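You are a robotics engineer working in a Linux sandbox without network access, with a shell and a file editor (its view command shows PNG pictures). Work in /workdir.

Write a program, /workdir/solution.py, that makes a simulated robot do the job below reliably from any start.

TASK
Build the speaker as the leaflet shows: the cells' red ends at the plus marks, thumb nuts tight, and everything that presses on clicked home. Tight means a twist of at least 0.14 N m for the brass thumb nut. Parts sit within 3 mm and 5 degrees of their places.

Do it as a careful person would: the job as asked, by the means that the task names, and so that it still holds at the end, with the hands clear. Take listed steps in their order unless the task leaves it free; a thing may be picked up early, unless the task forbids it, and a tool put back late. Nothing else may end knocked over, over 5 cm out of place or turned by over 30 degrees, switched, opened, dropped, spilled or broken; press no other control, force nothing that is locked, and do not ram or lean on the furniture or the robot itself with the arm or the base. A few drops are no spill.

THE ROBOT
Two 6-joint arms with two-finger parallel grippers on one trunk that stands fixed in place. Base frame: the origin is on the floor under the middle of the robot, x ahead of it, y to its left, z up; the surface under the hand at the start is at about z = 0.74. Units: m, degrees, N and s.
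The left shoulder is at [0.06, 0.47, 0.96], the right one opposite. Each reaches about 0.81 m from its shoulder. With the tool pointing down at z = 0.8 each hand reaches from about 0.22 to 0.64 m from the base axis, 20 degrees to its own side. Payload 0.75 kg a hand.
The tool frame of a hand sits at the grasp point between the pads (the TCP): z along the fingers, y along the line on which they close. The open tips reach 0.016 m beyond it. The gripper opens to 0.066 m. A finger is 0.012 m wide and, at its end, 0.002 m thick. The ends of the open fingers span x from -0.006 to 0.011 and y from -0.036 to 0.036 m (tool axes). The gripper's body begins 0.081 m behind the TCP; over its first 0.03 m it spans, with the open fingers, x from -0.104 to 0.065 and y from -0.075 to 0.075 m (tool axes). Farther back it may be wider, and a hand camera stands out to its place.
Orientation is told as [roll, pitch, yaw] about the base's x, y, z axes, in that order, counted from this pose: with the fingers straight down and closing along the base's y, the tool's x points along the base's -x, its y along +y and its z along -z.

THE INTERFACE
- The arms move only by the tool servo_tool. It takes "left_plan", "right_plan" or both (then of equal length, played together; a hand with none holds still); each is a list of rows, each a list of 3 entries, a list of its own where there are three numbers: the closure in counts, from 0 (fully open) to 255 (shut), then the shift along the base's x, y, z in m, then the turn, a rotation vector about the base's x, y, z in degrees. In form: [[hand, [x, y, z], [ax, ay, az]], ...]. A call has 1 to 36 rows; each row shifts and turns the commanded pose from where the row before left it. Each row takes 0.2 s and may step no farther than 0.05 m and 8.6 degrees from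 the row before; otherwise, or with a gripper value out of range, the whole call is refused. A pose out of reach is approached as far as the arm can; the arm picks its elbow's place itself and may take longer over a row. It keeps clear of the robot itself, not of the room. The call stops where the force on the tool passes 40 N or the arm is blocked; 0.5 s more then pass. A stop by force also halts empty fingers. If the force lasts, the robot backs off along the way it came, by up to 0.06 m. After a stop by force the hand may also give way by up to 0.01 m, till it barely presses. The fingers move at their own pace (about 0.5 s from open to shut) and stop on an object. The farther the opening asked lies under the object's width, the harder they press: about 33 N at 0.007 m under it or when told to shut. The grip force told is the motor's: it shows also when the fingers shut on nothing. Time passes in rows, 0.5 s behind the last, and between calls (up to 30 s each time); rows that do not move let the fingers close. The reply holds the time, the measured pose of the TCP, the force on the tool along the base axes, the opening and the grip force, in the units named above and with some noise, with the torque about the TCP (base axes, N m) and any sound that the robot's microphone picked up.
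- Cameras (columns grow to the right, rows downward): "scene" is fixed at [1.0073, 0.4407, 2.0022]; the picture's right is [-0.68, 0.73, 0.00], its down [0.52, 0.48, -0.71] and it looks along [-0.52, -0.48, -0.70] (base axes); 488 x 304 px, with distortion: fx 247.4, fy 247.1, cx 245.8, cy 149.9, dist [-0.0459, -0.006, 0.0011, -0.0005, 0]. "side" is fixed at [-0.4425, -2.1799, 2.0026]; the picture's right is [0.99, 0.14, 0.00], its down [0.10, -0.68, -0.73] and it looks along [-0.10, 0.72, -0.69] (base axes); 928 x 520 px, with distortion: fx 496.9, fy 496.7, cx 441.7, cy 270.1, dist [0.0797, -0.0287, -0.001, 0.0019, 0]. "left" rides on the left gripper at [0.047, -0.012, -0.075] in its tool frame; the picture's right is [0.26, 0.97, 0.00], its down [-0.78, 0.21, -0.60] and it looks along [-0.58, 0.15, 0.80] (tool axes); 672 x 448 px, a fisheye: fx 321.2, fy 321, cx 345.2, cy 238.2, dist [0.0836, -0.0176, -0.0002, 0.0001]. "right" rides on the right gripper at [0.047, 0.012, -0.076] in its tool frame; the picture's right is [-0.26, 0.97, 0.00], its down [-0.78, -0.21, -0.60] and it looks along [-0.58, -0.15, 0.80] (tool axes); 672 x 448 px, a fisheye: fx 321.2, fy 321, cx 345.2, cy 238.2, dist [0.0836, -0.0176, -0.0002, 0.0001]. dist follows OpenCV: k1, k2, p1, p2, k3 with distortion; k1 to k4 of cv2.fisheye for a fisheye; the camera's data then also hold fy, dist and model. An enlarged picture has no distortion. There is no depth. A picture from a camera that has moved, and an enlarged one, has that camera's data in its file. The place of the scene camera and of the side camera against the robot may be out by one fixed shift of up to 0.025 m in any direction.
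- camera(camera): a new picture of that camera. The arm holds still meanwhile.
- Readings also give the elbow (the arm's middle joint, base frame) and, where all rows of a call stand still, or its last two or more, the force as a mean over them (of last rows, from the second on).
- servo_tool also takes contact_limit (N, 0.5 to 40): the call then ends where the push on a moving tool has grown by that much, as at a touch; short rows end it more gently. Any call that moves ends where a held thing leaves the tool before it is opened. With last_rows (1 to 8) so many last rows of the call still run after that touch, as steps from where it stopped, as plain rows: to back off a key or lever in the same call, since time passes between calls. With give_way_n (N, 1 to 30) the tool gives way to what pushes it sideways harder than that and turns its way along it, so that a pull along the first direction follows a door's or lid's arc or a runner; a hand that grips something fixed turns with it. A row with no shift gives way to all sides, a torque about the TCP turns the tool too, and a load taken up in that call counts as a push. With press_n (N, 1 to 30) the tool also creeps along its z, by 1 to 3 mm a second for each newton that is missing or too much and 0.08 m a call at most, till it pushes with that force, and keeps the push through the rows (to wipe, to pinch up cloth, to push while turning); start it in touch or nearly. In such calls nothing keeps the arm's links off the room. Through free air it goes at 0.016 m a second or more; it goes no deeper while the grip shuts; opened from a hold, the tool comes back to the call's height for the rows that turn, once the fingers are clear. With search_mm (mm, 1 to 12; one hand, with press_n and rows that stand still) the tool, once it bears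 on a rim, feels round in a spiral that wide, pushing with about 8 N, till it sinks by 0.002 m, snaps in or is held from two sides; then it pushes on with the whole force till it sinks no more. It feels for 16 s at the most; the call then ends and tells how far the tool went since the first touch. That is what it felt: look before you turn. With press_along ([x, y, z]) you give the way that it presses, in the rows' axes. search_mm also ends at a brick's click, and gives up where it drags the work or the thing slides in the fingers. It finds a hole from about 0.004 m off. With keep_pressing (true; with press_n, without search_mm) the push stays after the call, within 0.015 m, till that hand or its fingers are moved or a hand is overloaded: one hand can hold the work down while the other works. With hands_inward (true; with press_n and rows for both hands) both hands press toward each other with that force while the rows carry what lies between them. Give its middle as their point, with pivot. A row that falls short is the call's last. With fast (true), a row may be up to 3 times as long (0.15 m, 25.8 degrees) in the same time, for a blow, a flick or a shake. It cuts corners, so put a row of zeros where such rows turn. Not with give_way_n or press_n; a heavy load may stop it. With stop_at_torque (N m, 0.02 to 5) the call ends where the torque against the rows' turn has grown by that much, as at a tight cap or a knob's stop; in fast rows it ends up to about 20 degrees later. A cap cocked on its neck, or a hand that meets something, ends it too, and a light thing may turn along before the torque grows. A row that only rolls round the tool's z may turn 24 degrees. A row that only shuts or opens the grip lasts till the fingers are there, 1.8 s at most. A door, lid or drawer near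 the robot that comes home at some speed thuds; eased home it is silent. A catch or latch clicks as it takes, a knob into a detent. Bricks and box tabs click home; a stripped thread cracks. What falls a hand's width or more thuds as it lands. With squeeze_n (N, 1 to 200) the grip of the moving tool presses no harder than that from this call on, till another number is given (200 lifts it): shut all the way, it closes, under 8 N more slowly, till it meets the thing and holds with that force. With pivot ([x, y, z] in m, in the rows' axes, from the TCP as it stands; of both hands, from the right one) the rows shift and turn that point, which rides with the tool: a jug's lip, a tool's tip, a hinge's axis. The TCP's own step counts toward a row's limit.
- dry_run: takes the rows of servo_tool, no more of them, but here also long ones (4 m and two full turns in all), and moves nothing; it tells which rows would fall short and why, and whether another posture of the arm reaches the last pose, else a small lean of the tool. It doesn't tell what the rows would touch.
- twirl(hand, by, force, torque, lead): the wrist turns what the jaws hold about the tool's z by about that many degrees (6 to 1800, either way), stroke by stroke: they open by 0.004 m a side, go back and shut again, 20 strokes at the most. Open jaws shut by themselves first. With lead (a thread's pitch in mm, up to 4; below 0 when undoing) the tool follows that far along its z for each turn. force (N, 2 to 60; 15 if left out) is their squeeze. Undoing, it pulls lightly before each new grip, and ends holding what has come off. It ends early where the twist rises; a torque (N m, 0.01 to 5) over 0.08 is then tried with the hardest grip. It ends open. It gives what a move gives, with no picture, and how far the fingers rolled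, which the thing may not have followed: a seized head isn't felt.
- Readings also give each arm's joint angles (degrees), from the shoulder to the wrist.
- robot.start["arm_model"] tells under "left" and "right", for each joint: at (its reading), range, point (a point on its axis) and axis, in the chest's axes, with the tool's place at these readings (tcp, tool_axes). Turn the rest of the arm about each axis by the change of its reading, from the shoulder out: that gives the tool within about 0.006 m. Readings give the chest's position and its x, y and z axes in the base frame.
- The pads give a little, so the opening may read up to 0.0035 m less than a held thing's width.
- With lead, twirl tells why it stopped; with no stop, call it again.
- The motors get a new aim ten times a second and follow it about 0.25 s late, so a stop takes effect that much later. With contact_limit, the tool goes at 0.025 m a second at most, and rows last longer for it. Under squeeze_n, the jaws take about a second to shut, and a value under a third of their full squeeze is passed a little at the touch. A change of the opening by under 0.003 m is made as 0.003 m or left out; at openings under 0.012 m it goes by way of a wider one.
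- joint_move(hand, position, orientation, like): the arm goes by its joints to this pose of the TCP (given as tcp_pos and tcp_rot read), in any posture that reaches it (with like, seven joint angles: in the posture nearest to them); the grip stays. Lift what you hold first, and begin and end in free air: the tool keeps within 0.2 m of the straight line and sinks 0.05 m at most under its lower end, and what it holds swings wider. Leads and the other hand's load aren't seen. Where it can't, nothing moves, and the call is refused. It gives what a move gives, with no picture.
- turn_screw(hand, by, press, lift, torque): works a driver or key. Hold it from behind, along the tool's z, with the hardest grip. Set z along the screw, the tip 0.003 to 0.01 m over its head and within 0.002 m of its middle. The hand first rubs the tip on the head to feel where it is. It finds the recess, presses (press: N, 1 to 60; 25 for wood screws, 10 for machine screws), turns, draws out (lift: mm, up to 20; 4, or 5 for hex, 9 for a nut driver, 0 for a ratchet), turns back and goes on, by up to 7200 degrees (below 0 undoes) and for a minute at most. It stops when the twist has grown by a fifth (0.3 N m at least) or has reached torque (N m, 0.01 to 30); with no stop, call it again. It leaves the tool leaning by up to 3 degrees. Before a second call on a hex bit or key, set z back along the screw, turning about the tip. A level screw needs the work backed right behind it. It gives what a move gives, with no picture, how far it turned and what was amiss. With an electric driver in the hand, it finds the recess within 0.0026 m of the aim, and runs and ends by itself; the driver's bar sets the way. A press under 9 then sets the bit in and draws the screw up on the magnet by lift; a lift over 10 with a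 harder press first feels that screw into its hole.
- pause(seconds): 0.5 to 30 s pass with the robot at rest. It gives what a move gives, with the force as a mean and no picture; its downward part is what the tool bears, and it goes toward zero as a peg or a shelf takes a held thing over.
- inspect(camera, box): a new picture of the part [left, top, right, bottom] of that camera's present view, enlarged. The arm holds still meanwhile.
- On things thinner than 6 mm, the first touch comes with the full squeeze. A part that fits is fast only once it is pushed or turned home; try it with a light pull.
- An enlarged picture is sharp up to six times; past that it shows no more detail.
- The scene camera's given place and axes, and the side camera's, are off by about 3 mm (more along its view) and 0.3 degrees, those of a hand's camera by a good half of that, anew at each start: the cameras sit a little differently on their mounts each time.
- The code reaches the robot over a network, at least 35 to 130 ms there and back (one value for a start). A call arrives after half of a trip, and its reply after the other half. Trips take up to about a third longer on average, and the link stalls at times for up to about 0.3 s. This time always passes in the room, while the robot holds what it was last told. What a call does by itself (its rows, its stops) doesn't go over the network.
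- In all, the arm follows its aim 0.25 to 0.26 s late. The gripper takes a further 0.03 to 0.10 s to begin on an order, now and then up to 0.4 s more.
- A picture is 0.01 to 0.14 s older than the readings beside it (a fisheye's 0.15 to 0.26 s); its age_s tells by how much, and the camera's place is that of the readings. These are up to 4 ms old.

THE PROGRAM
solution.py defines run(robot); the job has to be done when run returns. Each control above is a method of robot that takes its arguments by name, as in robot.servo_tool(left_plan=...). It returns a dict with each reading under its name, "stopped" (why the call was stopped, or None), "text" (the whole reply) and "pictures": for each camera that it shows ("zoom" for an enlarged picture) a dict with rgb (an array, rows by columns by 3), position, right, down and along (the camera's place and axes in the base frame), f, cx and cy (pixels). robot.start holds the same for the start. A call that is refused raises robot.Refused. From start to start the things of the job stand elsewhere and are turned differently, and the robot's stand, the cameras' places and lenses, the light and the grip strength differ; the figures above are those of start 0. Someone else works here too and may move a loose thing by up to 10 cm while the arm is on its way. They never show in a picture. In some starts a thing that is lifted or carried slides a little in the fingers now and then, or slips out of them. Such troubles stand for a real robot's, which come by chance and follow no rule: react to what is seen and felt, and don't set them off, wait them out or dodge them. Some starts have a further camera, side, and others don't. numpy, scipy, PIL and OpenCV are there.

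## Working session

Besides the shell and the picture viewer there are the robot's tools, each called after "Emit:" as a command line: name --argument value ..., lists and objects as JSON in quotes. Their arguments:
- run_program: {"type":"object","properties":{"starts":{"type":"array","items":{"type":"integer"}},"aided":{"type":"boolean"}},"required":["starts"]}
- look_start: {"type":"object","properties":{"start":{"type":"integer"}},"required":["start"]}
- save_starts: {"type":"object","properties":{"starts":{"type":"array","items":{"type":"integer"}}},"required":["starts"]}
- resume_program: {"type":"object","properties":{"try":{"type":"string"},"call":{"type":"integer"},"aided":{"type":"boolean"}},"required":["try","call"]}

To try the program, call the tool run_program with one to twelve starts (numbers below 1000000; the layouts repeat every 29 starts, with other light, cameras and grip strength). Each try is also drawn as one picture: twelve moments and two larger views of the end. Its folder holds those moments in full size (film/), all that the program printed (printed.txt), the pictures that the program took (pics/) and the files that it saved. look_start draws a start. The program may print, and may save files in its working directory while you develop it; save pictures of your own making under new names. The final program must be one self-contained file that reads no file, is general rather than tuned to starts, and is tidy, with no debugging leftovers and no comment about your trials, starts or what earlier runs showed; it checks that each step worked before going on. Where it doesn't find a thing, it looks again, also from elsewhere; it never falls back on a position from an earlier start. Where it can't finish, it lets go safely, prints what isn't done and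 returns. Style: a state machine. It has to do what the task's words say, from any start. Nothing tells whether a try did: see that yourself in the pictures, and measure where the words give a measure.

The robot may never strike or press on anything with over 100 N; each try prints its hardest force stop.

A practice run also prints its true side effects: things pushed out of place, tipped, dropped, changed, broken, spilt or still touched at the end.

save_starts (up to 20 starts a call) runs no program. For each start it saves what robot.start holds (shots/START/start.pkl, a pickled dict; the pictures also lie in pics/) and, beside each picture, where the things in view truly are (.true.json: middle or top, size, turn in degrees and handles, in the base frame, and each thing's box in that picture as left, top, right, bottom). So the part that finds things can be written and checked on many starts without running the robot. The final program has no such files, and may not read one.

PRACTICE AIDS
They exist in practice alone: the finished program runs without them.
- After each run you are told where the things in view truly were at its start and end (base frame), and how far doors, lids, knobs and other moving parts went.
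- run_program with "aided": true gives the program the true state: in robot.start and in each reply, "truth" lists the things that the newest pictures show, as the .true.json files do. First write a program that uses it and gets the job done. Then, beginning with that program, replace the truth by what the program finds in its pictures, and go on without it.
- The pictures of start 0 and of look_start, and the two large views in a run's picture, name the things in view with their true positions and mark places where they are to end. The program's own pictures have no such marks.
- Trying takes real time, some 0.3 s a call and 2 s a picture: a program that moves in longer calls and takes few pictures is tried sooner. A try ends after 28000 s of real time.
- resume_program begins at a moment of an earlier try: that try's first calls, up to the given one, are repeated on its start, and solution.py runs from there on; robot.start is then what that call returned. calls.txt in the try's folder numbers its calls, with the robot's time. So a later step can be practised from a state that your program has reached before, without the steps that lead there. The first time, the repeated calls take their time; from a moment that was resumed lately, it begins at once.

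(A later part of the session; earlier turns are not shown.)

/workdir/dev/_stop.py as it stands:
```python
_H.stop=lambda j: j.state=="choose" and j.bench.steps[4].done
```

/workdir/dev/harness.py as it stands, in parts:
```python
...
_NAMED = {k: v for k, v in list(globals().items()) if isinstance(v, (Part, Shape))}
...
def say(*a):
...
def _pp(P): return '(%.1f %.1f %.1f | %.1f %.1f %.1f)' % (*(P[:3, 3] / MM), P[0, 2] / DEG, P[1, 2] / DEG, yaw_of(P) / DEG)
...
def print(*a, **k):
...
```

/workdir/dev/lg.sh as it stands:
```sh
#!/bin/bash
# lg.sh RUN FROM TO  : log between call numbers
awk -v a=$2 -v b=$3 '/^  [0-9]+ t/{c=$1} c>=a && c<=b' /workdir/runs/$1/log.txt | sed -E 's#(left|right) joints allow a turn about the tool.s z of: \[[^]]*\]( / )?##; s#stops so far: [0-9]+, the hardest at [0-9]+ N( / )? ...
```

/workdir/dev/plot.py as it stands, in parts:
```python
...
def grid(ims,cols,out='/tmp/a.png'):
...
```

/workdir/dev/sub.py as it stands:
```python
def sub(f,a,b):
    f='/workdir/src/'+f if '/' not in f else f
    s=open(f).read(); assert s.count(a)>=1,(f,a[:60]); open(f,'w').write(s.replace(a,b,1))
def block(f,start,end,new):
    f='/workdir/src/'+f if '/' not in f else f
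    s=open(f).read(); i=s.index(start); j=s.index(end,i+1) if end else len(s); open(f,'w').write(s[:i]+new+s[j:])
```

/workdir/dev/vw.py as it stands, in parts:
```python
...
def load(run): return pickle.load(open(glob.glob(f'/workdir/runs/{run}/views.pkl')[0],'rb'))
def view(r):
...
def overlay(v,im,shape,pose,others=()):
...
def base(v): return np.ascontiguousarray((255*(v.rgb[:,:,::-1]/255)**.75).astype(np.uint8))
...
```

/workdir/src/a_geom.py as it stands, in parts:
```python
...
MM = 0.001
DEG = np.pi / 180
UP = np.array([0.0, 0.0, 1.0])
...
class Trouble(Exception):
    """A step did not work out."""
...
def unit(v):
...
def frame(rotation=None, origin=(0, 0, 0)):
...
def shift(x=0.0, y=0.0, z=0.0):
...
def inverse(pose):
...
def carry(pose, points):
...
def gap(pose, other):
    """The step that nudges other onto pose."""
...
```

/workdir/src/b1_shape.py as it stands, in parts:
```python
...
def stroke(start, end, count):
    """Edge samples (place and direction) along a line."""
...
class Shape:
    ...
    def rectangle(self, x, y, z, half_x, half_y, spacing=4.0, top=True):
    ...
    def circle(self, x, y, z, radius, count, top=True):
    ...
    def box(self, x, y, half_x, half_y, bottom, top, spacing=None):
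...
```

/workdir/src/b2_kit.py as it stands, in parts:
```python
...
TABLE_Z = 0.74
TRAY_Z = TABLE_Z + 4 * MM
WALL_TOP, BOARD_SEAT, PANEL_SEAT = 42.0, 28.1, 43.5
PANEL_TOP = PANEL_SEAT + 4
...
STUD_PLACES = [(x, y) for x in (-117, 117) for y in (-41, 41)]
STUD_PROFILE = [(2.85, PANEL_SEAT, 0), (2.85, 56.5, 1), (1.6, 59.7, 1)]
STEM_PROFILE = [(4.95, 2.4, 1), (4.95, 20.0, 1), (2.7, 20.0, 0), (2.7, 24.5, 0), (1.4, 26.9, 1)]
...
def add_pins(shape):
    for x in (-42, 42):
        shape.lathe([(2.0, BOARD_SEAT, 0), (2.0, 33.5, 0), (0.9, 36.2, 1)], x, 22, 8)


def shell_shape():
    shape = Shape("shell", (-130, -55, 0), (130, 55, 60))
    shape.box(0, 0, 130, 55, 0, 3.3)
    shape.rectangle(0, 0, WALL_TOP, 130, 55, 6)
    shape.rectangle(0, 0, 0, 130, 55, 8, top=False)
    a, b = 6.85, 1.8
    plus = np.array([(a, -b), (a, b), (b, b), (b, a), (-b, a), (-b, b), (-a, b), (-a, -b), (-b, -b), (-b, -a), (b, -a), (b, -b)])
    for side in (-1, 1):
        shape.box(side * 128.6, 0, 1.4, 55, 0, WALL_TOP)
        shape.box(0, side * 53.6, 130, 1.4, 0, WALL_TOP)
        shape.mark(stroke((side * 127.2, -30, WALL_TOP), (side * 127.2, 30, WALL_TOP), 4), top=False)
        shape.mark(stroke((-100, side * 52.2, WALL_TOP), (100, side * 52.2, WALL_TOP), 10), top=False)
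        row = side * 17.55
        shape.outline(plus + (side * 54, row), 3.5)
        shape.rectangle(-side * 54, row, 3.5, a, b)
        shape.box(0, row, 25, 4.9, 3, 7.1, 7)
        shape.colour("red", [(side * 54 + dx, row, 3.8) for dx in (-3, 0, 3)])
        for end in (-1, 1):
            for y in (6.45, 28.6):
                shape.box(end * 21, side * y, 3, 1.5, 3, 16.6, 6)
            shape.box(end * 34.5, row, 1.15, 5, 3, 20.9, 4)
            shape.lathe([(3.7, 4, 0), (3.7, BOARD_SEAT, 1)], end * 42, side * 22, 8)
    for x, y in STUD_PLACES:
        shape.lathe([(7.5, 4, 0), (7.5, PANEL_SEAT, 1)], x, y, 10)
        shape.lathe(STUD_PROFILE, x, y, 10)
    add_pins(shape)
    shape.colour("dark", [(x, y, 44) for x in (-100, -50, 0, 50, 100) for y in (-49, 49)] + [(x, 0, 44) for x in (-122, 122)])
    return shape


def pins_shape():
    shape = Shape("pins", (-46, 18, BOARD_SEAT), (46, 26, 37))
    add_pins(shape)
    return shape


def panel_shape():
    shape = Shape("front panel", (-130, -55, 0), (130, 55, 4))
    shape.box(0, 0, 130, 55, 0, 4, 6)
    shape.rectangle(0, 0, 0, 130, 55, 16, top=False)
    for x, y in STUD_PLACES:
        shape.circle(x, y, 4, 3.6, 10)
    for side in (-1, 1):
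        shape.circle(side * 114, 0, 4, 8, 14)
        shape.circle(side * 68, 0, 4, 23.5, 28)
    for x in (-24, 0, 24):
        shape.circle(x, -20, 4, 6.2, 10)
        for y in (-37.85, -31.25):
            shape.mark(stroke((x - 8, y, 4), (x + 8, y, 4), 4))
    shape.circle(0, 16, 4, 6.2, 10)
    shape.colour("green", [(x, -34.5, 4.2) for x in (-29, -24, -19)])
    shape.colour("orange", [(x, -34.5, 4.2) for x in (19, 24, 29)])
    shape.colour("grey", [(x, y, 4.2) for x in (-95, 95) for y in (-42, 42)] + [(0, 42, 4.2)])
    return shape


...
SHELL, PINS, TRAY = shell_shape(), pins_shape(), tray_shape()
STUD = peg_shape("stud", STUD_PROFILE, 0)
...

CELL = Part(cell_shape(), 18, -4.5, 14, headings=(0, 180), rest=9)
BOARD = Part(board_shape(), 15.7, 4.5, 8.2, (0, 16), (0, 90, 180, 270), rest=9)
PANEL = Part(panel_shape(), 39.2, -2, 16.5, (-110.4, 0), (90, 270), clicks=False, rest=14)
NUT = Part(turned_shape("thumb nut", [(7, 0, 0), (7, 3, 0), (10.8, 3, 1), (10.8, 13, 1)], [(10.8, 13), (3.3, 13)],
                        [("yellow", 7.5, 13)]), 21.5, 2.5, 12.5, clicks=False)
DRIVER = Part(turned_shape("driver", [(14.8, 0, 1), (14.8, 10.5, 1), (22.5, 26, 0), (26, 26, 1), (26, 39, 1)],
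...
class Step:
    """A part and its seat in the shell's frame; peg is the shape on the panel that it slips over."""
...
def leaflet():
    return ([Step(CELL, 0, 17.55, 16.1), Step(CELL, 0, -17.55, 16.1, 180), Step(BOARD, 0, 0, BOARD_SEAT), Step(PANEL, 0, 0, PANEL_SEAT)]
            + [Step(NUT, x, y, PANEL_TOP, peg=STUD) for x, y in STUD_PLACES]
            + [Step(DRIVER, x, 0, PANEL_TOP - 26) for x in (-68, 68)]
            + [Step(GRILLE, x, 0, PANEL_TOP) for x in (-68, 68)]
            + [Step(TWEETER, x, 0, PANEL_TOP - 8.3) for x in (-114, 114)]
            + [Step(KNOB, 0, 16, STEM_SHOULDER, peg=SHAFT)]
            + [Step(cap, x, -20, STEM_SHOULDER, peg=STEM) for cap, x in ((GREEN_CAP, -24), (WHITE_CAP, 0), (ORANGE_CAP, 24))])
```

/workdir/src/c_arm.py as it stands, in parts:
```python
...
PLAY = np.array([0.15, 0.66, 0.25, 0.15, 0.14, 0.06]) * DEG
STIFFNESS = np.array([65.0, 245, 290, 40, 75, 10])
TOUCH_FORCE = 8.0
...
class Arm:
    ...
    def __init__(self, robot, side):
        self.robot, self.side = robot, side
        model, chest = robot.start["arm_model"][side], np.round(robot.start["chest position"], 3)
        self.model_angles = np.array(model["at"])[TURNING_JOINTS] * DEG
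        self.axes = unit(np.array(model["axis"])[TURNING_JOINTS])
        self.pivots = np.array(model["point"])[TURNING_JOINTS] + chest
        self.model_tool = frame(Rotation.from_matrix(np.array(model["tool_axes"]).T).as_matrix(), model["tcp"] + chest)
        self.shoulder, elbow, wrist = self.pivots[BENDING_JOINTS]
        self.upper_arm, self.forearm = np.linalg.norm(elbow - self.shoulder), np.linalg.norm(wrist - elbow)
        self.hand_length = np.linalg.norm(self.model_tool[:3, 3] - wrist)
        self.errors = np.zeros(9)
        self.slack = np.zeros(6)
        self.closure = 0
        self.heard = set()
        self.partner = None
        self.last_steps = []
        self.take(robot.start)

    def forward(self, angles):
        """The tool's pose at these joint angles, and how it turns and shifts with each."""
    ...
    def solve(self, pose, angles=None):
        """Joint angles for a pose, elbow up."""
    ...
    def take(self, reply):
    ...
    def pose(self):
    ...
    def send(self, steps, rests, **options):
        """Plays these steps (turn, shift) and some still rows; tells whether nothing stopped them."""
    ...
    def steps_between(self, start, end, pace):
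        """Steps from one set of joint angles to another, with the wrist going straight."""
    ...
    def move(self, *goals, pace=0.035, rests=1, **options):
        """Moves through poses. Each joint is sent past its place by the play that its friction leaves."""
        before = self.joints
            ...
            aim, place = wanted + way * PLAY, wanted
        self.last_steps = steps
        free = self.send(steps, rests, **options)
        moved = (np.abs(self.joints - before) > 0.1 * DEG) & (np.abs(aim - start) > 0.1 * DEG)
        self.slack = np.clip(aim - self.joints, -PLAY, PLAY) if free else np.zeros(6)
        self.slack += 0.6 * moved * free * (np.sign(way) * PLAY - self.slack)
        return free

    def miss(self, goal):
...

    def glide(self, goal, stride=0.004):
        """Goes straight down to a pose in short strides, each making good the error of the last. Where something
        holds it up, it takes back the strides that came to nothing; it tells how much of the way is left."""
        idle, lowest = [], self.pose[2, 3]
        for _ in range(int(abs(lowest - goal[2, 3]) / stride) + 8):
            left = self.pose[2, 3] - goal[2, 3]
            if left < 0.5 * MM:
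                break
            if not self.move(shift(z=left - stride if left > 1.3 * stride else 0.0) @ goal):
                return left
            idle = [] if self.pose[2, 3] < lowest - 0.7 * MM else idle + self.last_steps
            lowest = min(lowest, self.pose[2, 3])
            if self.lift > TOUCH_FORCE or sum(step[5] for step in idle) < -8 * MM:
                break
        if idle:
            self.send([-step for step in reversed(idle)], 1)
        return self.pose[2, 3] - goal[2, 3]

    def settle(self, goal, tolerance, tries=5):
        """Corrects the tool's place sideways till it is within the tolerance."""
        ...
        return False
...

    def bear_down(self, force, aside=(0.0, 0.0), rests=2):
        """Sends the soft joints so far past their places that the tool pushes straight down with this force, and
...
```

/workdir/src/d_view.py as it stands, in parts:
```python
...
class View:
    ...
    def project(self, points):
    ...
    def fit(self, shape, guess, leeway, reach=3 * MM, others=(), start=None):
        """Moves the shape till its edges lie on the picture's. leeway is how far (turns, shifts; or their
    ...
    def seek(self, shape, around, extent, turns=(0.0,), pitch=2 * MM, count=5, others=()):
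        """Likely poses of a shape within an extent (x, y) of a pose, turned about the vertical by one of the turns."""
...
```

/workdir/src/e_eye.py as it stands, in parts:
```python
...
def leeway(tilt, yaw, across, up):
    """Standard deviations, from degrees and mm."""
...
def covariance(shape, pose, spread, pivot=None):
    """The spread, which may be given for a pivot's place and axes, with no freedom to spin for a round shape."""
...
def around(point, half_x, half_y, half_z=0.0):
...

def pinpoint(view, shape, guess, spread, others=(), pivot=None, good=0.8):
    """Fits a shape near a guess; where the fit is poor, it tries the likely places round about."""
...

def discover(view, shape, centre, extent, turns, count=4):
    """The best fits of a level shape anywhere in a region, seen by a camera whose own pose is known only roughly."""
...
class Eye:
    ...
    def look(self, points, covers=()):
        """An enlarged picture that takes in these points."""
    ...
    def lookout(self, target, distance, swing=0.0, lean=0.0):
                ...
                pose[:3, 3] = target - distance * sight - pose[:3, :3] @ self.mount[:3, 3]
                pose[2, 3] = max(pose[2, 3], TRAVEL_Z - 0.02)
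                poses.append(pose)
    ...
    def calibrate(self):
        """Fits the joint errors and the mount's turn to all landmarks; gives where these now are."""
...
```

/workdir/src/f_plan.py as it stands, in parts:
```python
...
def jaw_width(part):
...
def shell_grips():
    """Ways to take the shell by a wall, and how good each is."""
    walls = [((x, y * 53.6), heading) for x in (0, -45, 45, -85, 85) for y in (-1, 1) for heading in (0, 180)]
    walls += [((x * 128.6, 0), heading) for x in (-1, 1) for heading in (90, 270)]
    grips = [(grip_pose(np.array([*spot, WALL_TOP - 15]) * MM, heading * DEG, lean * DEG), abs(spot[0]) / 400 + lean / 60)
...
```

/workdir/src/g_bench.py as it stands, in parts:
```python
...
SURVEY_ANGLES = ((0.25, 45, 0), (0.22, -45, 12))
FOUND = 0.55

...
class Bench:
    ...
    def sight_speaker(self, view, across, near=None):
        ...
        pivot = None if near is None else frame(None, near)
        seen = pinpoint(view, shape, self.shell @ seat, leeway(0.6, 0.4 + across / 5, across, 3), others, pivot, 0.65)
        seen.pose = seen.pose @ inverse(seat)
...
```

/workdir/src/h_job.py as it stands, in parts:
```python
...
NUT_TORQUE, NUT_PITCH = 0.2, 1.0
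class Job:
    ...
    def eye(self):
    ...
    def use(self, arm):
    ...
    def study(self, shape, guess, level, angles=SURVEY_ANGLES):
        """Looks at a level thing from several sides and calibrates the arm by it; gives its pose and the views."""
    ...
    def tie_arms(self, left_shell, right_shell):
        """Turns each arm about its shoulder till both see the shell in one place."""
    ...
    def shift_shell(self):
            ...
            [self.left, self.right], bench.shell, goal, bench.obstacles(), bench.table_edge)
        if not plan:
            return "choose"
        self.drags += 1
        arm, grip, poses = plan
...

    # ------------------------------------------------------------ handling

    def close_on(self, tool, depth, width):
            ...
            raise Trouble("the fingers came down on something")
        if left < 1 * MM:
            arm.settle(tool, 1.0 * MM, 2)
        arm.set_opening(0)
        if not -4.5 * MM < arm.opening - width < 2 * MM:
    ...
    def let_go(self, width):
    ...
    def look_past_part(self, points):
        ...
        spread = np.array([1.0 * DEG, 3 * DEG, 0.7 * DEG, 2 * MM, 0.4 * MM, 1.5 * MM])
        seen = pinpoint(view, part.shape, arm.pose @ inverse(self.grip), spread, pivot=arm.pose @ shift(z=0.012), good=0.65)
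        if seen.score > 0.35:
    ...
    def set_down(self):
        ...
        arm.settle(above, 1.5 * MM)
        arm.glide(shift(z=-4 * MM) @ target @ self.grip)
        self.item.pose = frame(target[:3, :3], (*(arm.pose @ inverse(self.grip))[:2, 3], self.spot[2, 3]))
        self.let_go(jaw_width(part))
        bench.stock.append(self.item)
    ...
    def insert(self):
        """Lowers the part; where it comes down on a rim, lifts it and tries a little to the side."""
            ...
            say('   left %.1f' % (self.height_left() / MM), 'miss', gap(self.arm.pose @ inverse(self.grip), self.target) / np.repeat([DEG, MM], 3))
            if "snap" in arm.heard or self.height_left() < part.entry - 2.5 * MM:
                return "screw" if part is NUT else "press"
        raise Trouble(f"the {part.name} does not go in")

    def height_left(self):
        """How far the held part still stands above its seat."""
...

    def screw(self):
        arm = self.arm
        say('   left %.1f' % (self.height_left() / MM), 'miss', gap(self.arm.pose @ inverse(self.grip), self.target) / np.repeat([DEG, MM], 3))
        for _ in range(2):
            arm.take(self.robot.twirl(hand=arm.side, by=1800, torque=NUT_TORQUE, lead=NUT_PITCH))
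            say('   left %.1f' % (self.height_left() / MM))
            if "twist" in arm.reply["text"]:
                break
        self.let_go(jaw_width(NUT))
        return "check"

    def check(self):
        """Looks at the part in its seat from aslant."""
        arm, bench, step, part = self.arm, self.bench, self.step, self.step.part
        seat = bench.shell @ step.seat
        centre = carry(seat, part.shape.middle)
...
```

View /tmp/a.png

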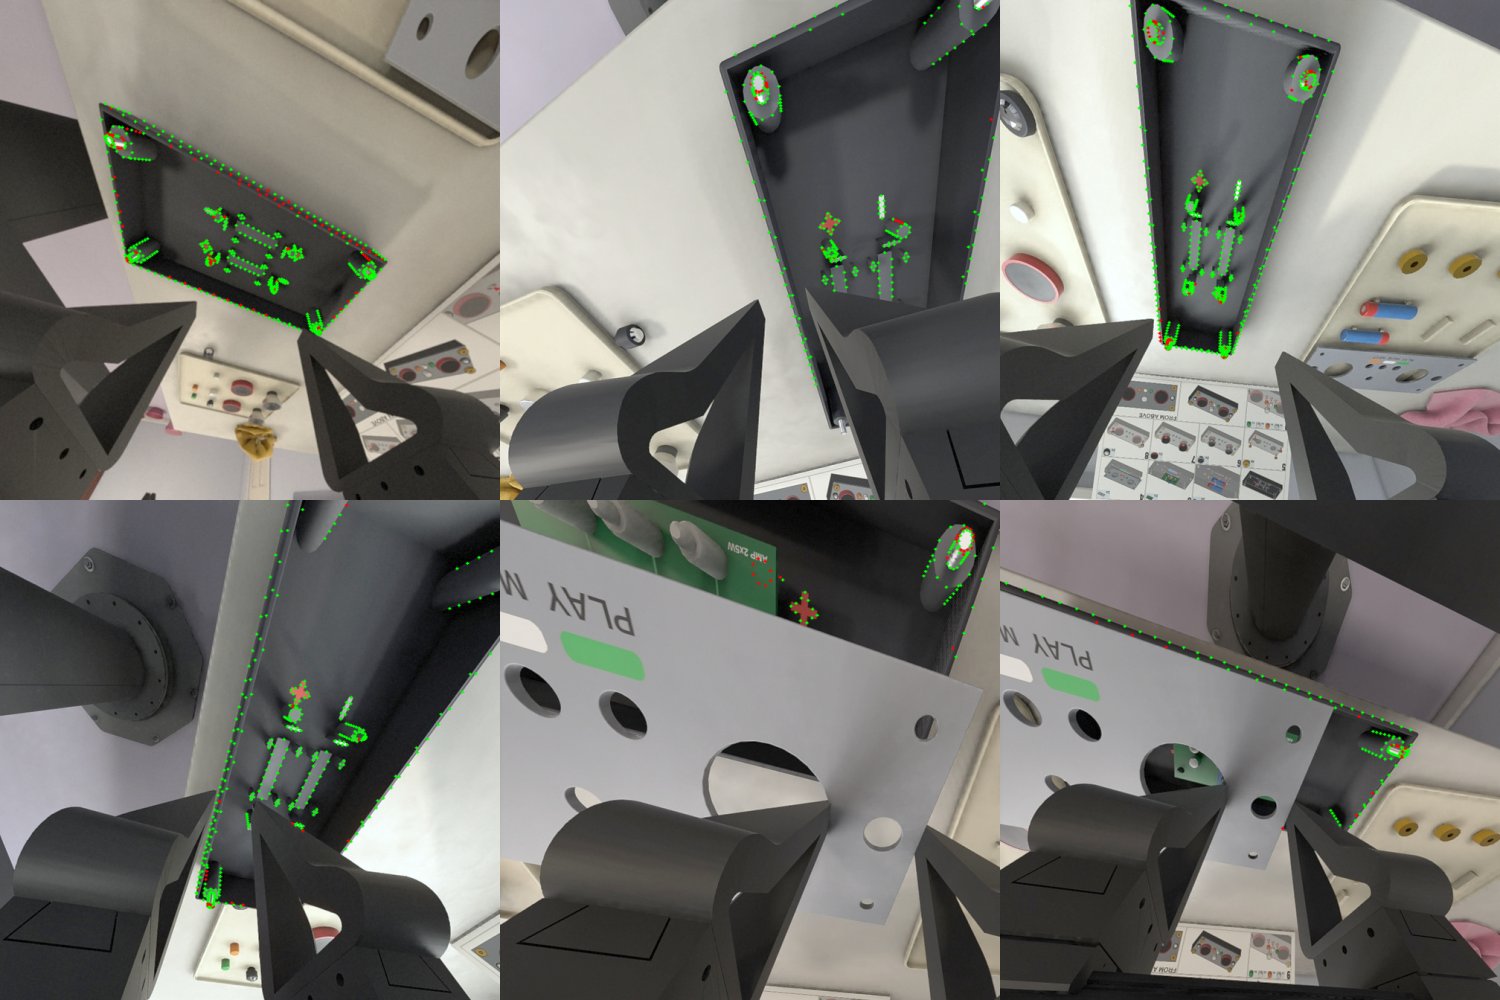

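```bash
cd /workdir; python3 - <<'E'
import sys; sys.path.insert(0,'dev')
from sub import *
f='b2_kit.py'
sub(f,'WALL_TOP, BOARD_SEAT, PANEL_SEAT = 42.0, 28.1, 43.5','WALL_TOP, BOARD_SEAT, PANEL_SEAT = 44.1, 30.5, 45.9')
sub(f,'[(2.85, PANEL_SEAT, 0), (2.85, 56.5, 1), (1.6, 59.7, 1)]','[(2.75, PANEL_SEAT, 0), (2.75, 58.6, 0), (2.1, 59.7, 1)]')
sub(f,'[(2.0, BOARD_SEAT, 0), (2.0, 33.5, 0), (0.9, 36.2, 1)]','[(2.05, BOARD_SEAT, 0), (2.05, 35.6, 0), (0.8, 38.4, 1)]')
sub(f,'shape.box(0, 0, 130, 55, 0, 3.3)','shape.box(0, 0, 130, 55, 0, 5.5)')
sub(f,'shape.rectangle(0, 0, 0, 130, 55, 8, top=False)','shape.rectangle(0, 0, 2, 130, 55, 8, top=False)')
sub(f,'a, b = 6.85, 1.8','a, b = 6.75, 1.7')
sub(f,'side * 128.6, 0, 1.4, 55','side * 128.75, 0, 1.25, 55'); sub(f,'side * 53.6, 130, 1.4','side * 53.75, 130, 1.25')
sub(f,'stroke((side * 127.2, -30, WALL_TOP), (side * 127.2, 30','stroke((side * 127.5, -30, WALL_TOP), (side * 127.5, 30')
sub(f,'stroke((-100, side * 52.2, WALL_TOP), (100, side * 52.2','stroke((-100, side * 52.5, WALL_TOP), (100, side * 52.5')
sub(f,'(side * 54, row), 3.5)','(side * 54, row), 5.7)'); sub(f,'row, 3.5, a, b','row, 5.7, a, b')
sub(f,'25, 4.9, 3, 7.1, 7','25, 4.9, 5, 9.2, 7'); sub(f,'row, 3.8) for dx','row, 6) for dx')
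sub(f,'for y in (6.45, 28.6):\n                shape.box(end * 21, side * y, 3, 1.5, 3, 16.6, 6)','for y in (6.4, 28.6):\n                shape.box(end * 21, side * y, 3, 1.45, 5, 18.9, 6)')
sub(f,'1.15, 5, 3, 20.9, 4','1, 5, 5, 23.1, 4'); sub(f,'[(3.7, 4, 0), (3.7, BOARD_SEAT, 1)]','[(3.8, 6, 0), (3.8, BOARD_SEAT, 1)]')
sub(f,'[(7.5, 4, 0), (7.5, PANEL_SEAT, 1)]','[(7.5, 6, 0), (7.5, PANEL_SEAT, 1)]')
sub(f,'[(x, y, 44) for x in (-100','[(x, y, 45) for x in (-100'); sub(f,'[(x, 0, 44) for','[(x, 0, 45) for')
sub(f,'(46, 26, 37)','(46, 26, 39)')
sub(f,'-4.5, 14, headings','-4.5, 13, headings'); sub(f,'39.2, -2, 16.5','39.2, -2, 14'); sub(f,'21.5, 2.5, 12.5, clicks','21.5, 2.5, 10, clicks')
sub(f,'Step(CELL, 0, 17.55, 16.1), Step(CELL, 0, -17.55, 16.1, 180)','Step(CELL, 0, 17.5, 19), Step(CELL, 0, -17.5, 19, 180)')
sub('f_plan.py','y * 53.6','y * 53.75'); sub('f_plan.py','x * 128.6','x * 128.75')
sub('e_eye.py','TRAVEL_Z - 0.02)','TRAVEL_Z - 0.025)')
f='h_job.py'
sub(f,'''        if not plan:
            return "choose"
''','''        if not plan:
            return "settle_in"
''')
sub(f,'''    # ------------------------------------------------------------ handling
''','''    def settle_in(self):
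        """Calibrates both arms once more, from close by, where the work is done."""
        shells = {}
        for arm in (self.right, self.left):
            self.use(arm)
            shells[arm] = self.study(SHELL, self.bench.shell, TABLE_Z, CLOSE_ANGLES)[0]
        self.tie_arms(shells[self.left], shells[self.right])
        self.eyes[self.right].calibrate()
        self.bench.shell = list(self.eye.calibrate().values())[-1]
        return "choose"

    # ------------------------------------------------------------ handling
''')
sub('g_bench.py','FOUND = 0.55','CLOSE_ANGLES = ((0.28, 0, 0), (0.15, 35, 0), (0.15, -35, 0))\nFOUND = 0.55')
sub(f,'''            if "snap" in arm.heard or self.height_left() < part.entry - 2.5 * MM:
                return "screw" if part is NUT else "press"
''','''            if part is NUT:
                return "screw"
            if "snap" in arm.heard or self.height_left() < part.entry - 2.5 * MM:
                return "press"
''')
block(f,'    def screw(self):','    def check(','''    def screw(self):
        arm = self.arm
        log = lambda: say('   left %.1f' % (self.height_left() / MM), 'joints', arm.joints / DEG)
        arm.bear_down(4); log()
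        roll = np.r_[arm.forward(arm.joints)[0][:3, 2] * 20 * DEG, 0, 0, 0]
        for _ in range(3):
            arm.send([roll] * 2, 2); log()
        arm.bear_down(0); log()
        for _ in range(2):
            arm.take(self.robot.twirl(hand=arm.side, by=1800, torque=NUT_TORQUE, lead=NUT_PITCH)); log()
            say(arm.reply["text"])
        self.let_go(jaw_width(NUT))
        return "check"

''')
E
cat > dev/_patch.py <<'E'

def patch_job(job):
    for s,n in zip(job.bench.steps,leaflet()): s.seat=n.seat
E
./build.sh 900 dev/harness.py dev/_stop.py dev/_res.py dev/_patch.py
```

```text
1818 solution.py
```

Emit:
resume_program --try "018_start19" --call 233

```text
start 19: the program ran to its end; ended at 416 s after 57 calls; force stops 0; side effects: none; picture: runs/024_start19/film.png
truly, at the start (base frame, m): speaker shell middle [0.473, -0.011, 0.77], turned -86.0 degrees; amplifier board middle [0.305, 0.396, 0.77], turned -48.0 degrees; speaker front panel middle [0.499, 0.328, 0.76], turned -84.0 degrees; speaker driver middle [0.542, -0.258, 0.763], turned -89.0 degrees; speaker driver middle [0.543, -0.378, 0.763], turned -89.0 degrees; lithium cell middle [0.429, 0.251, 0.753], turned -84.0 degrees; lithium cell middle [0.381, 0.246, 0.753], turned -84.0 degrees; brass thumb nut middle [0.309, 0.336, 0.75], turned 96.0 degrees; brass thumb nut middle [0.315, 0.278, 0.75], turned 96.0 degrees; brass thumb nut middle [0.321, 0.221, 0.75], turned 96.0 degrees; round grille middle [0.457, -0.259, 0.752], turned 91.0 degrees; tweeter middle [0.399, -0.224, 0.755], turned 97.0 degrees; round grille middle [0.458, -0.379, 0.752], turned 91.0 degrees; tweeter middle [0.391, -0.39, 0.755], turned 91.0 degrees; volume knob middle [0.391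, -0.32, 0.753], turned 91.0 degrees; green button cap middle [0.338, -0.376, 0.751], turned 91.0 degrees
truly, at the end (base frame, m): speaker shell middle [0.287, -0.003, 0.77], turned -90.0 degrees; amplifier board middle [0.287, -0.002, 0.784], turned -90.0 degrees; speaker front panel middle [0.287, -0.002, 0.788], turned -90.0 degrees; speaker driver middle [0.542, -0.258, 0.763], turned -89.0 degrees; speaker driver middle [0.543, -0.378, 0.763], turned -89.0 degrees; lithium cell middle [0.27, -0.003, 0.759], turned -91.0 degrees; brass thumb nut middle [0.314, 0.279, 0.75], turned 96.0 degrees; brass thumb nut middle [-0.127, 0.135, 0.056], turned 128.0 degrees; round grille middle [0.457, -0.259, 0.752], turned 91.0 degrees; tweeter middle [0.399, -0.224, 0.755], turned 97.0 degrees; round grille middle [0.458, -0.379, 0.752], turned 91.0 degrees; tweeter middle [0.391, -0.39, 0.755], turned 91.0 degrees; volume knob middle [0.391, -0.32, 0.753], turned 91.0 degrees; green button cap middle [0.338, -0.376, 0.751], turned 91.0 degrees; white button cap middle [0.345, -0.242, 0.751], turned 166.0 degrees; orange button cap middle [0.338, -0.321, 0.751], turned 91.0 degrees
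Not done: thumb nut, thumb nut, thumb nut, driver, driver, grille, grille, tweeter, tweeter, volume knob, green cap, white cap, orange cap
calls 290 pics 6 sim 416 real 123
```

```bash
cd /workdir; dev/lg.sh 024_start19 268 300 420 | grep -v -E "^(left|right)_|^chest|^time" ; python3 dev/vw.py 024_start19 "[-3,-2,-1]" 640 3
```

```text
 268 t359 l n4 d[0. 0. 0.] -> p[321.7 225.6 762.3] F[-5.5 4.7 3.8] T[-0.15 -0.11 0.04] o20.8 g33 
 269 t361 l n6 d[3.5 -2.8 54.] -> p[322.7 225.3 806.7] F[-0.3 0.2 -7.2] T[-0.14 -0.16 0.02] o20.8 g33 
STATE place call 269 step 4 thumb nut left t361 real67
 270 t362 l n6 d[-71.6 -113.7 57.5] -> p[256. 111.1 872.4] F[-3.5 7.7 0.2] T[-0.15 -0.17 -0.05] o20.8 g32 
 271 t364 l n4 d[-2.1 2.4 -27.8] -> p[255.7 109.7 847.9] F[0.4 -0.8 3.2] T[0.14 0.19 0.07] o20.8 g33 
 view 3 left call 272 (258.0 104.1 850.2 | -0.0 -0.4 -132.9)
 pin thumb nut s0.98 a0.98 sh0.79 t1.00 (258.8 103.1 833.0 | -0.1 1.4 -60.5) d[-0.86 -0.1 0. 0.57 -0.54 1.45]
 pin front panel s0.70 a0.70 sh0.41 t1.00 (291.6 -4.2 788.4 | 0.1 0.6 -90.9) d[-0.14 0.1 -0.07 0.81 -0.16 -1.13]
 pin stud s0.57 a0.57 sh1.00 t1.00 (252.5 113.8 791.3 | 0.1 0.6 -90.9) d[0.01 0.01 -0. 0.06 0.35 0.]
 273 t365 l n4 d[-6.5 11.2 -21.9] -> p[248.5 120.8 825.3] F[-0.1 -0.2 3.5] T[0.14 0.19 0.06] o20.8 g33 
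 view 4 left call 274 (250.5 114.8 828.1 | -0.0 0.5 -110.3)
 pin thumb nut s0.98 a0.98 sh0.81 t1.00 (251.3 114.0 810.7 | -0.0 0.4 -61.0) d[0.11 0.13 -0. 0.02 -0.02 -0.17]
 pin front panel s0.44 a0.69 sh0.19 t0.70 (291.7 -5.1 788.4 | 0.0 0.3 -90.7) d[0.23 -0.05 0.26 0.2 -0.95 -0.01]
STATE insert call 274 step 4 thumb nut left t365 real74
 275 t366 l n2 d[1.8 0.4 -6.1] -> p[249.6 120.4 819.6] F[0.9 -1.3 3.3] T[0.21 0.02 -0.02] o20.8 g33 
 276 t367 l n2 d[0.7 0.2 3.7] -> p[249.4 120.9 819.6] F[-0.1 -0.8 0.3] T[-0.23 -0.2 -0.08] o20.8 g33 
 277 t368 l n2 d[0.1 -0.4 0.6] -> p[249.5 121.7 819.6] F[1.6 -3.4 1.2] T[0.05 0.15 0.06] o20.8 g33 
 above [0.08 -0. 0.25 -0.02 0.15 0.26]
 278 t369 l n2 d[-1.3 1.1 -7.5] -> p[249.6 121.6 819.6] F[0.5 -0.3 14.7] T[0.22 0.03 -0.05] o20.8 g32 
 279 t370 l n2 d[1.3 -1.1 7.5] -> p[249.2 122.3 819.5] F[1.4 -3.3 0.5] T[0.22 0.08 0.] o20.8 g34 
 left 13.7 miss [0.09 0.12 0.28 -0.34 0.77 13.66]
STATE screw call 279 step 4 thumb nut left t370 real81
 280 t372 l n3 d[0.6 -0.7 2.3] -> p[249.3 122.2 819.5] F[0.6 -1.2 -2.4] T[-0.23 -0.16 -0.01] o20.8 g33 
 left 13.7 joints [61.39 23.61 106.18 0.12 52.86 3.09]
 281 t373 l n4 d[0. 0. 0.] -> p[249.2 122.5 819.6] F[0.4 -1.4 -2.3] T[-0.18 -0.11 -0.02] o20.8 g33 
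 left 13.8 joints [61.13 23.61 106.18 0.75 52.97 -37.72]
 282 t374 l n4 d[0. 0. 0.] -> p[248.6 124.1 820.6] F[-3.7 4.4 -0.7] T[-0.15 -0.13 0.01] o20.8 g32 
 left 14.7 joints [60.9 23.62 105.93 1.2 53.91 -77.79]
 283 t376 l n4 d[0. 0. 0.] -> p[248.5 123.3 822.6] F[-4.7 6.7 0.7] T[-0.21 -0.06 0.05] o20.8 g33 
 left 16.7 joints [60.85 23.76 105.23 1.46 54.99 -118.13]
 284 t377 l n3 d[1.1 -1.8 3.2] -> p[249.2 122.1 823.9] F[-3.4 5.7 -1.4] T[-0.17 -0.12 0.01] o20.8 g34 
 left 18.0 joints [60.83 23.79 104.86 1.48 55.3 -118.18]
 285 t409 twirl l n0 d {'by': 1800, 'torque': 0.2, 'lead': 1.0}-> p[249.9 120.7 821.7] F[-1.5 3.2 1.4] T[-0.16 0.01 0.08] o0.0 g22 heard: thud / fingers rolled: 30.0 / strokes: 1 / stopped: the grip shut on nothing
 left 15.8 joints [60.87 23.82 105.3 1.48 53.99 32.01]
heard: thud

fingers rolled: 30.0
strokes: 1
stopped: the grip shut on nothing
 286 t411 twirl l n0 d {'by': 1800, 'torque': 0.2, 'lead': 1.0}-> p[249.9 120.7 821.6] F[-1.7 3. 1.7] T[-0.15 0.02 0.05] o0.0 g22 fingers rolled: 0.0 / strokes: 0 / stopped: the jaws are shut, and hold nothing
 left 15.7 joints [60.87 23.84 105.3 1.48 53.98 32.01]

fingers rolled: 0.0
strokes: 0
stopped: the jaws are shut, and hold nothing
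 287 t412 l n4 d[0. 0. 0.] -> p[249.9 121.2 821.2] F[-2. 5.5 0.9] T[-0.19 -0.03 0.06] o33.0 g0 
 288 t414 l n4 d[2.3 -3.4 52.2] -> p[250.9 119.7 863.3] F[1. -1.7 -5.5] T[-0.19 -0.06 0.04] o33.0 g0 
STATE check call 288 step 4 thumb nut left t414 real120
 289 t416 l n8 d[26.5 -21.7 3.5] -> p[277.1 96.1 875.4] F[-5.1 8.3 0.4] T[-0.19 -0.02 0.07] o33.0 g0 
 view 5 left call 290 (279.1 90.9 876.9 | -0.9 0.0 55.3)
 pin front panel s0.95 a0.95 sh0.62 t1.00 (292.1 -3.9 790.6 | -0.0 0.9 -90.8) d[-0.3 -0.11 0.09 0.55 0.3 2.12]
 pin thumb nut s0.09 a0.31 sh1.00 t0.00 (252.8 113.7 792.0 | -1.2 1.7 -90.8) d[-0.79 -1.13 0.02 0.01 -0.02 -0.76]
STATE choose call 290 step 4 thumb nut left t416 real123
!! Not done: thumb nut, thumb nut, thumb nut, driver, driver, grille, grille, tweeter, tweeter, volume knob, green cap, white cap, orange cap
!! calls 290 pics 6 sim 416 real 123
```

View /tmp/a.png

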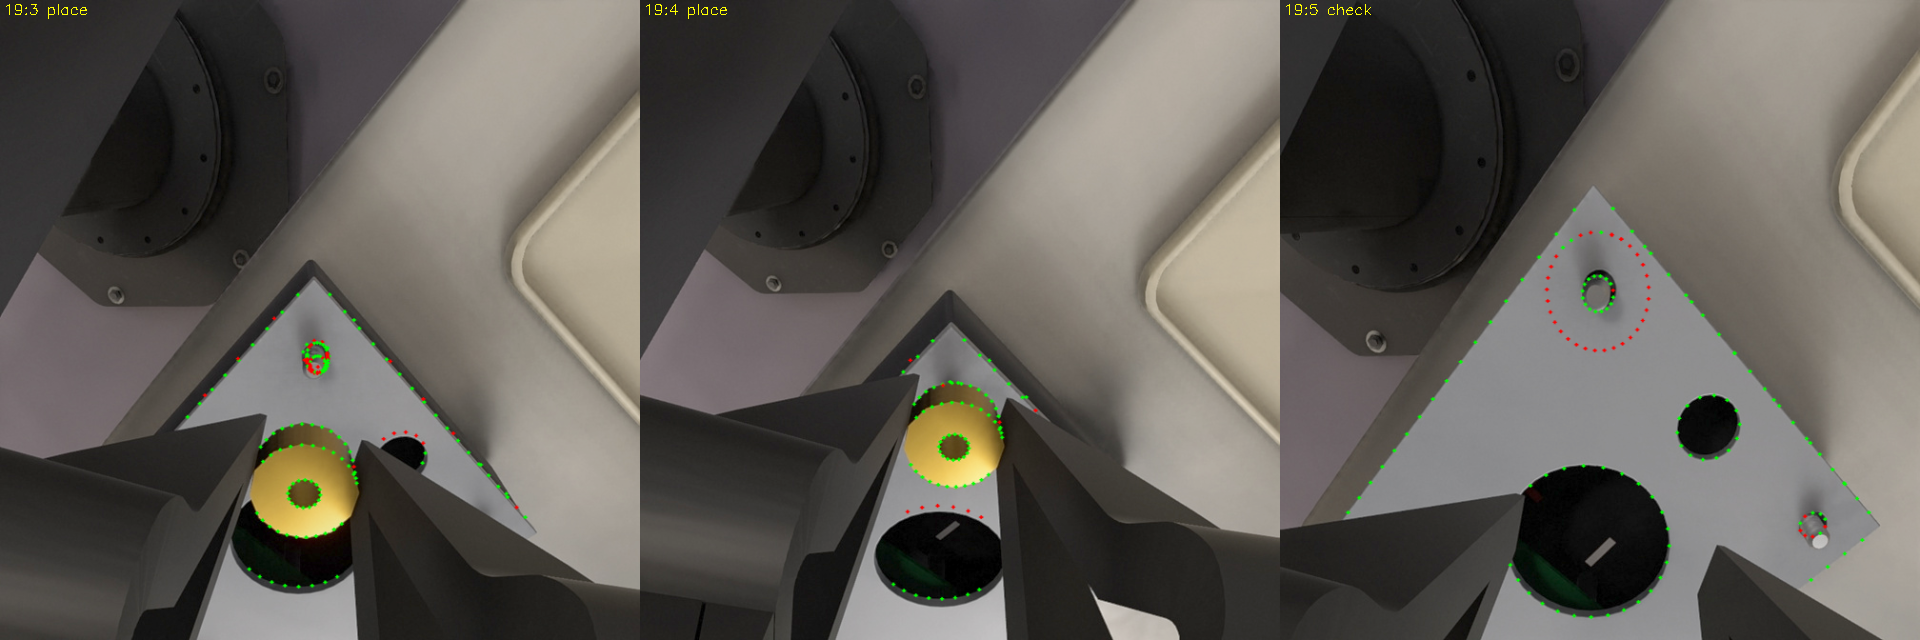

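```bash
cd /workdir; python3 - <<'E'
import sys; sys.path.insert(0,'dev')
from sub import *
f='b2_kit.py'
sub(f,'shape.rectangle(0, 0, 0, 130, 55, 16, top=False)','shape.rectangle(0, 0, 0, 130, 55, 6, top=False)')
sub(f,'''        shape.circle(x, y, 4, 3.6, 10)
    for side in (-1, 1):
        shape.circle(side * 114, 0, 4, 8, 14)
        shape.circle(side * 68, 0, 4, 23.5, 28)''','''        shape.circle(x, y, 4, 3.6, 12)
    for side in (-1, 1):
        shape.circle(side * 114, 0, 4, 8, 24)
        shape.circle(side * 68, 0, 4, 23.5, 40)''')
block('e_eye.py','def pinpoint(','def discover(','''def pinpoint(view, shape, guess, spread, others=(), pivot=None, good=0.85):
    """Fits a shape near a guess; where the fit is poor, it tries other depths and the likely places round about."""
    prior = covariance(shape, guess, spread, pivot)

    def better(start, reach):
        return max(best, view.fit(shape, guess, prior, reach, others, start), key=lambda seen: seen.score)

    best = view.fit(shape, guess, prior, min(spread[3], 4 * MM), others)
    if best.score < good - 0.1:
        extent = 2.5 * spread[3]
        pitch = max(extent / 12, 0.6 * MM)
        count = 0 if shape.round_about == 2 else min(int(2.5 * spread[2] * shape.size[0] / (3 * pitch)), 6)
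        turns = np.linspace(-2.5, 2.5, 2 * count + 1) * spread[2] * min(count, 1)
        for start in view.seek(shape, guess, (extent, extent), turns, pitch, 4, others):
            best = better(start, 2.5 * pitch)
    if 0.3 < best.score < good:
        ray = unit(view.camera[:3, 3] - (guess if pivot is None else pivot)[:3, 3])
        for start in [shift(*way * depth * spread[5]) @ best.pose for way in (ray, UP) for depth in (1.2, -1.2)]:
            best = better(start, 2 * MM)
        best = better(best.pose, 3 * MM)
    return best


''')
sub('g_bench.py','others, pivot, 0.65)','others, pivot)')
sub('h_job.py',', pivot=arm.pose @ shift(z=0.012), good=0.65)',', pivot=arm.pose @ shift(z=0.012))')
E
cat > /tmp/t2.py <<'E'
import sys; sys.path.insert(0,'/workdir/dev')
from vw import *
import time
ims=[]
for run,ks in (('024_start19',(3,4)),('023_start19',(4,5))):
  V=load(run)
  for k in ks:
    r=V[k]; v=view(r); f=r['fits'][1]; v.covers+=[(_NAMED[n],p) for n,p in f['others'] if n=='NUT.shape']
    oth=[(_NAMED[n],p) for n,p in f['others'] if n!='NUT.shape']
    t=time.time(); s=pinpoint(v,PANEL.shape,f['guess'],leeway(.6,1.2,4,3),oth,frame(None,carry(f['guess'],(-117,-41,0)*np.array(MM))))
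    p=pinpoint(v,STUD,s.pose@shift(-.117,-.041,.004),leeway(.2,.1,.8,.3),[(PANEL.shape,s.pose)],good=0)
    print(run,k,'%.2f'%s.score,s.shown,_pp(s.pose),'stud %.2f'%p.score,_pp(p.pose),(inverse(s.pose)@p.pose)[:3,3]/MM,time.time()-t)
    im=base(v); overlay(v,im,PANEL.shape,s.pose); overlay(v,im,STUD,p.pose); 
    if k==ks[0]:
        ims.append(cv2.resize(im,(500,500),interpolation=cv2.INTER_AREA)); c=v.project(p.pose[:3,3]).astype(int)
        for i in (im,base(v)): ims.append(cv2.resize(i[c[1]-40:c[1]+40,c[0]-40:c[0]+40],(500,500),interpolation=cv2.INTER_CUBIC))
grid(ims,3)
E
timeout 300 python3 /tmp/t2.py
```

```text
024_start19 3 0.80 0.5933333333333334 (291.2 -4.1 792.6 | -0.2 0.6 -90.9) stud 0.61 (251.8 113.5 795.2 | -0.2 0.6 -90.9) [-116.93  -41.29    4.  ] 0.12597084045410156
024_start19 4 0.82 0.24666666666666667 (291.3 -4.6 793.2 | -0.2 0.9 -91.0) stud 0.00 (252.3 113.2 795.1 | -0.2 0.9 -91.0) [-117.  -41.    4.] 0.1898326873779297
023_start19 4 0.76 0.6133333333333333 (291.1 -3.3 792.5 | -0.3 0.7 -91.0) stud 0.58 (251.7 114.2 794.9 | -0.3 0.7 -91.0) [-116.71  -41.49    4.  ] 0.2782623767852783
023_start19 5 0.98 0.3 (291.1 -4.1 793.2 | -0.3 1.0 -91.0) stud 0.49 (251.8 113.6 795.0 | -0.3 1.0 -91.0) [-116.97  -41.41    3.99] 0.07275962829589844
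```

View /tmp/a.png

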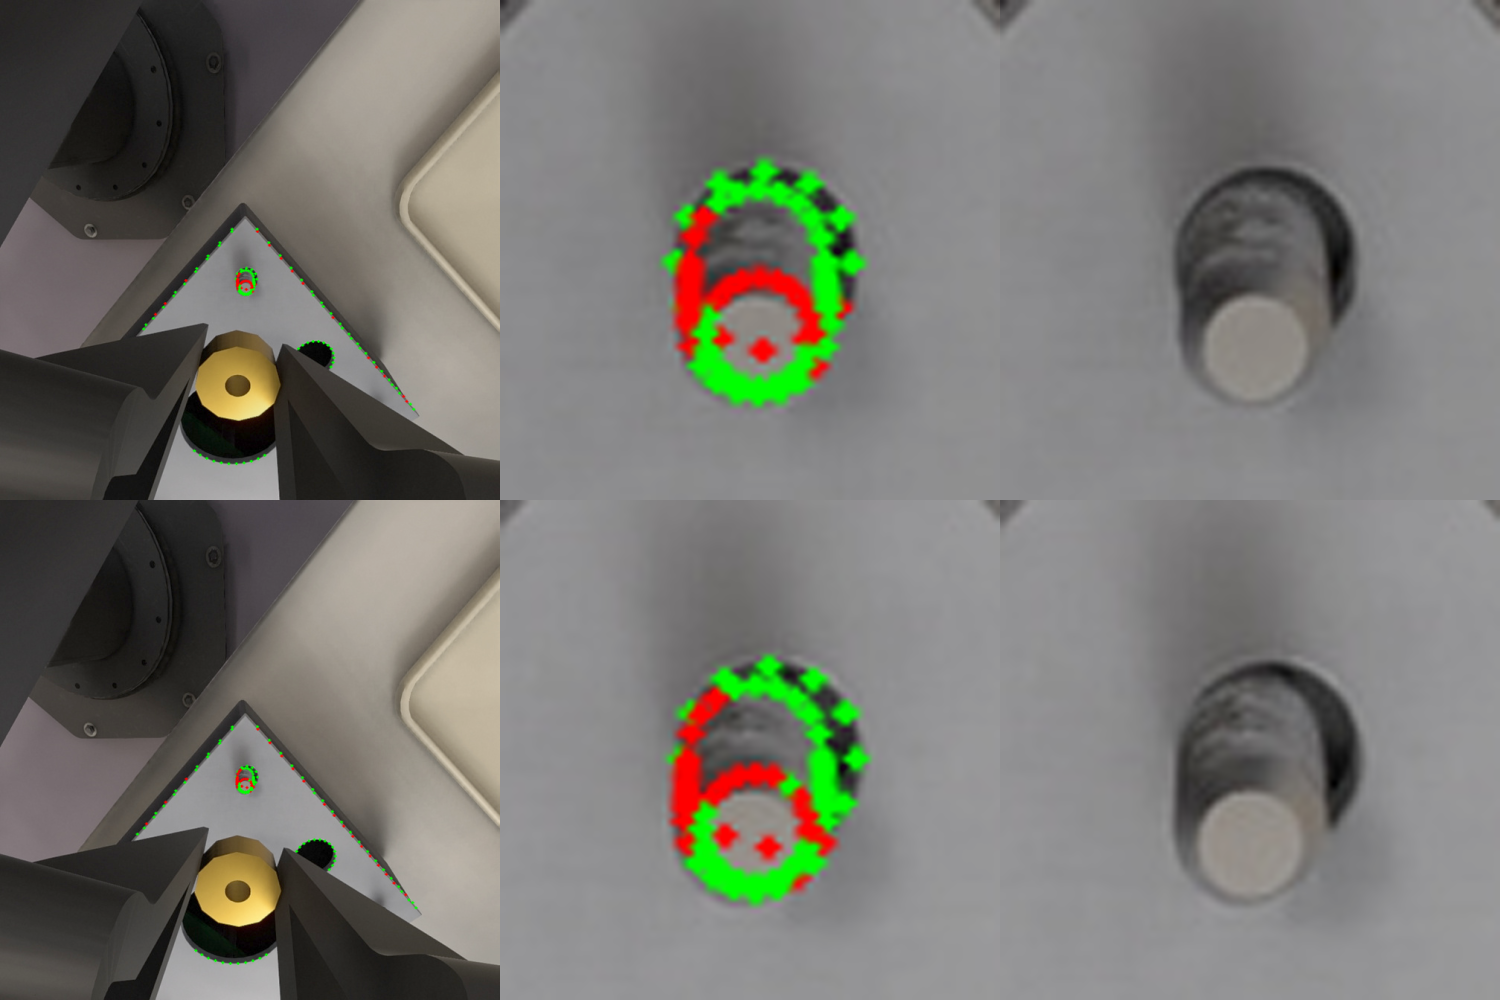

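```bash
cd /workdir; python3 - <<'E'
import sys; sys.path.insert(0,'dev')
from sub import *
sub('b2_kit.py','[(2.75, PANEL_SEAT, 0), (2.75, 58.6, 0), (2.1, 59.7, 1)]','[(2.9, PANEL_SEAT, 0), (2.9, 59.0, 0), (1.95, 60.2, 1)]')
f='c_arm.py'
sub(f,'        self.last_steps = []\n','')
sub(f,'        self.slack = np.zeros(6)\n        self.closure','        self.slack, self.excess = np.zeros(6), np.zeros(6)\n        self.closure')
sub(f,'        self.last_steps = steps\n','')
sub(f,'''(np.sign(way) * PLAY - self.slack)
''','''(np.sign(way) * PLAY - self.slack)
        self.excess = (aim - self.joints - self.slack) * free
''')
block(f,'    def glide(self','    def settle(','''    def glide(self, goal, stride=0.004):
        """Goes straight down to a pose in short strides, each making good the error of the last, unless something
        holds it up. It tells how much of the way is left."""
        load, idle = np.zeros(6), 0
        for _ in range(int(abs(self.pose[2, 3] - goal[2, 3]) / stride) + 8):
            left = self.pose[2, 3] - goal[2, 3]
            if left < 0.5 * MM:
                break
            if not self.move(shift(z=left - stride if left > 1.3 * stride else 0.0) @ goal):
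                return left
            idle = idle + 1 if left - (self.pose[2, 3] - goal[2, 3]) < 0.7 * MM else 0
            load = load * (idle > 0) + self.excess
            if self.lift > TOUCH_FORCE or idle == 3:
                self.slack += load
                break
        return self.pose[2, 3] - goal[2, 3]

''')
block(f,'    def bear_down(self',None,'''    def bear_down(self, force, step=np.zeros(6), rests=2):
        """Sends the soft joints so far past their places that the tool pushes straight down with this force,
        as it makes a step (turn, shift). A force of 0 takes all load off."""
        jacobian = self.forward(self.joints)[1]
        lead = -force * jacobian[5] / STIFFNESS
        aim = self.joints + lead + np.clip(2 * lead, -PLAY, PLAY) + np.linalg.solve(jacobian, step)
        free = self.send(self.steps_between(self.joints + self.slack, aim, 0.006), rests)
        self.slack = (aim - self.joints) * free
        return free
''')
f='h_job.py'
sub(f,'''        if left < 1 * MM:
            arm.settle(tool, 1.0 * MM, 2)
''','''        if arm.lift > TOUCH_FORCE or left > 1 * MM:
            arm.bear_down(0)
        else:
            arm.settle(tool, 1.0 * MM, 2)
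''')
sub(f,'''        arm.glide(shift(z=-4 * MM) @ target @ self.grip)
''','''        arm.glide(shift(z=-4 * MM) @ target @ self.grip)
        arm.bear_down(0)
''')
block(f,'    def screw(self):','    def check(','''    def screw(self):
        arm = self.arm
        log = lambda: say('   left %.1f' % (self.height_left() / MM), 'miss', gap(self.arm.pose @ inverse(self.grip), self.target)[3:5] / MM, 'joints', arm.joints / DEG)
        roll = lambda a: np.r_[arm.forward(arm.joints)[0][:3, 2] * a * DEG, 0, 0, 0]
        arm.bear_down(4); log()
        arm.bear_down(4, roll(-90)); log()
        for _ in range(5):
            arm.bear_down(4, roll(45)); log()
        arm.bear_down(0); log()
        self.eye.look(around(self.target[:3, 3], .03, .03))
        arm.bear_down(-3); log()
        arm.bear_down(0); log()
        if self.height_left() > 12 * MM: raise Trouble('came off')
        for _ in range(2):
            arm.take(self.robot.twirl(hand=arm.side, by=1800, torque=NUT_TORQUE, lead=NUT_PITCH)); log()
        self.let_go(jaw_width(NUT))
        return "check"

''')
E
./build.sh 900 dev/harness.py dev/_stop.py dev/_res.py dev/_patch.py
```

```text
1831 solution.py
```

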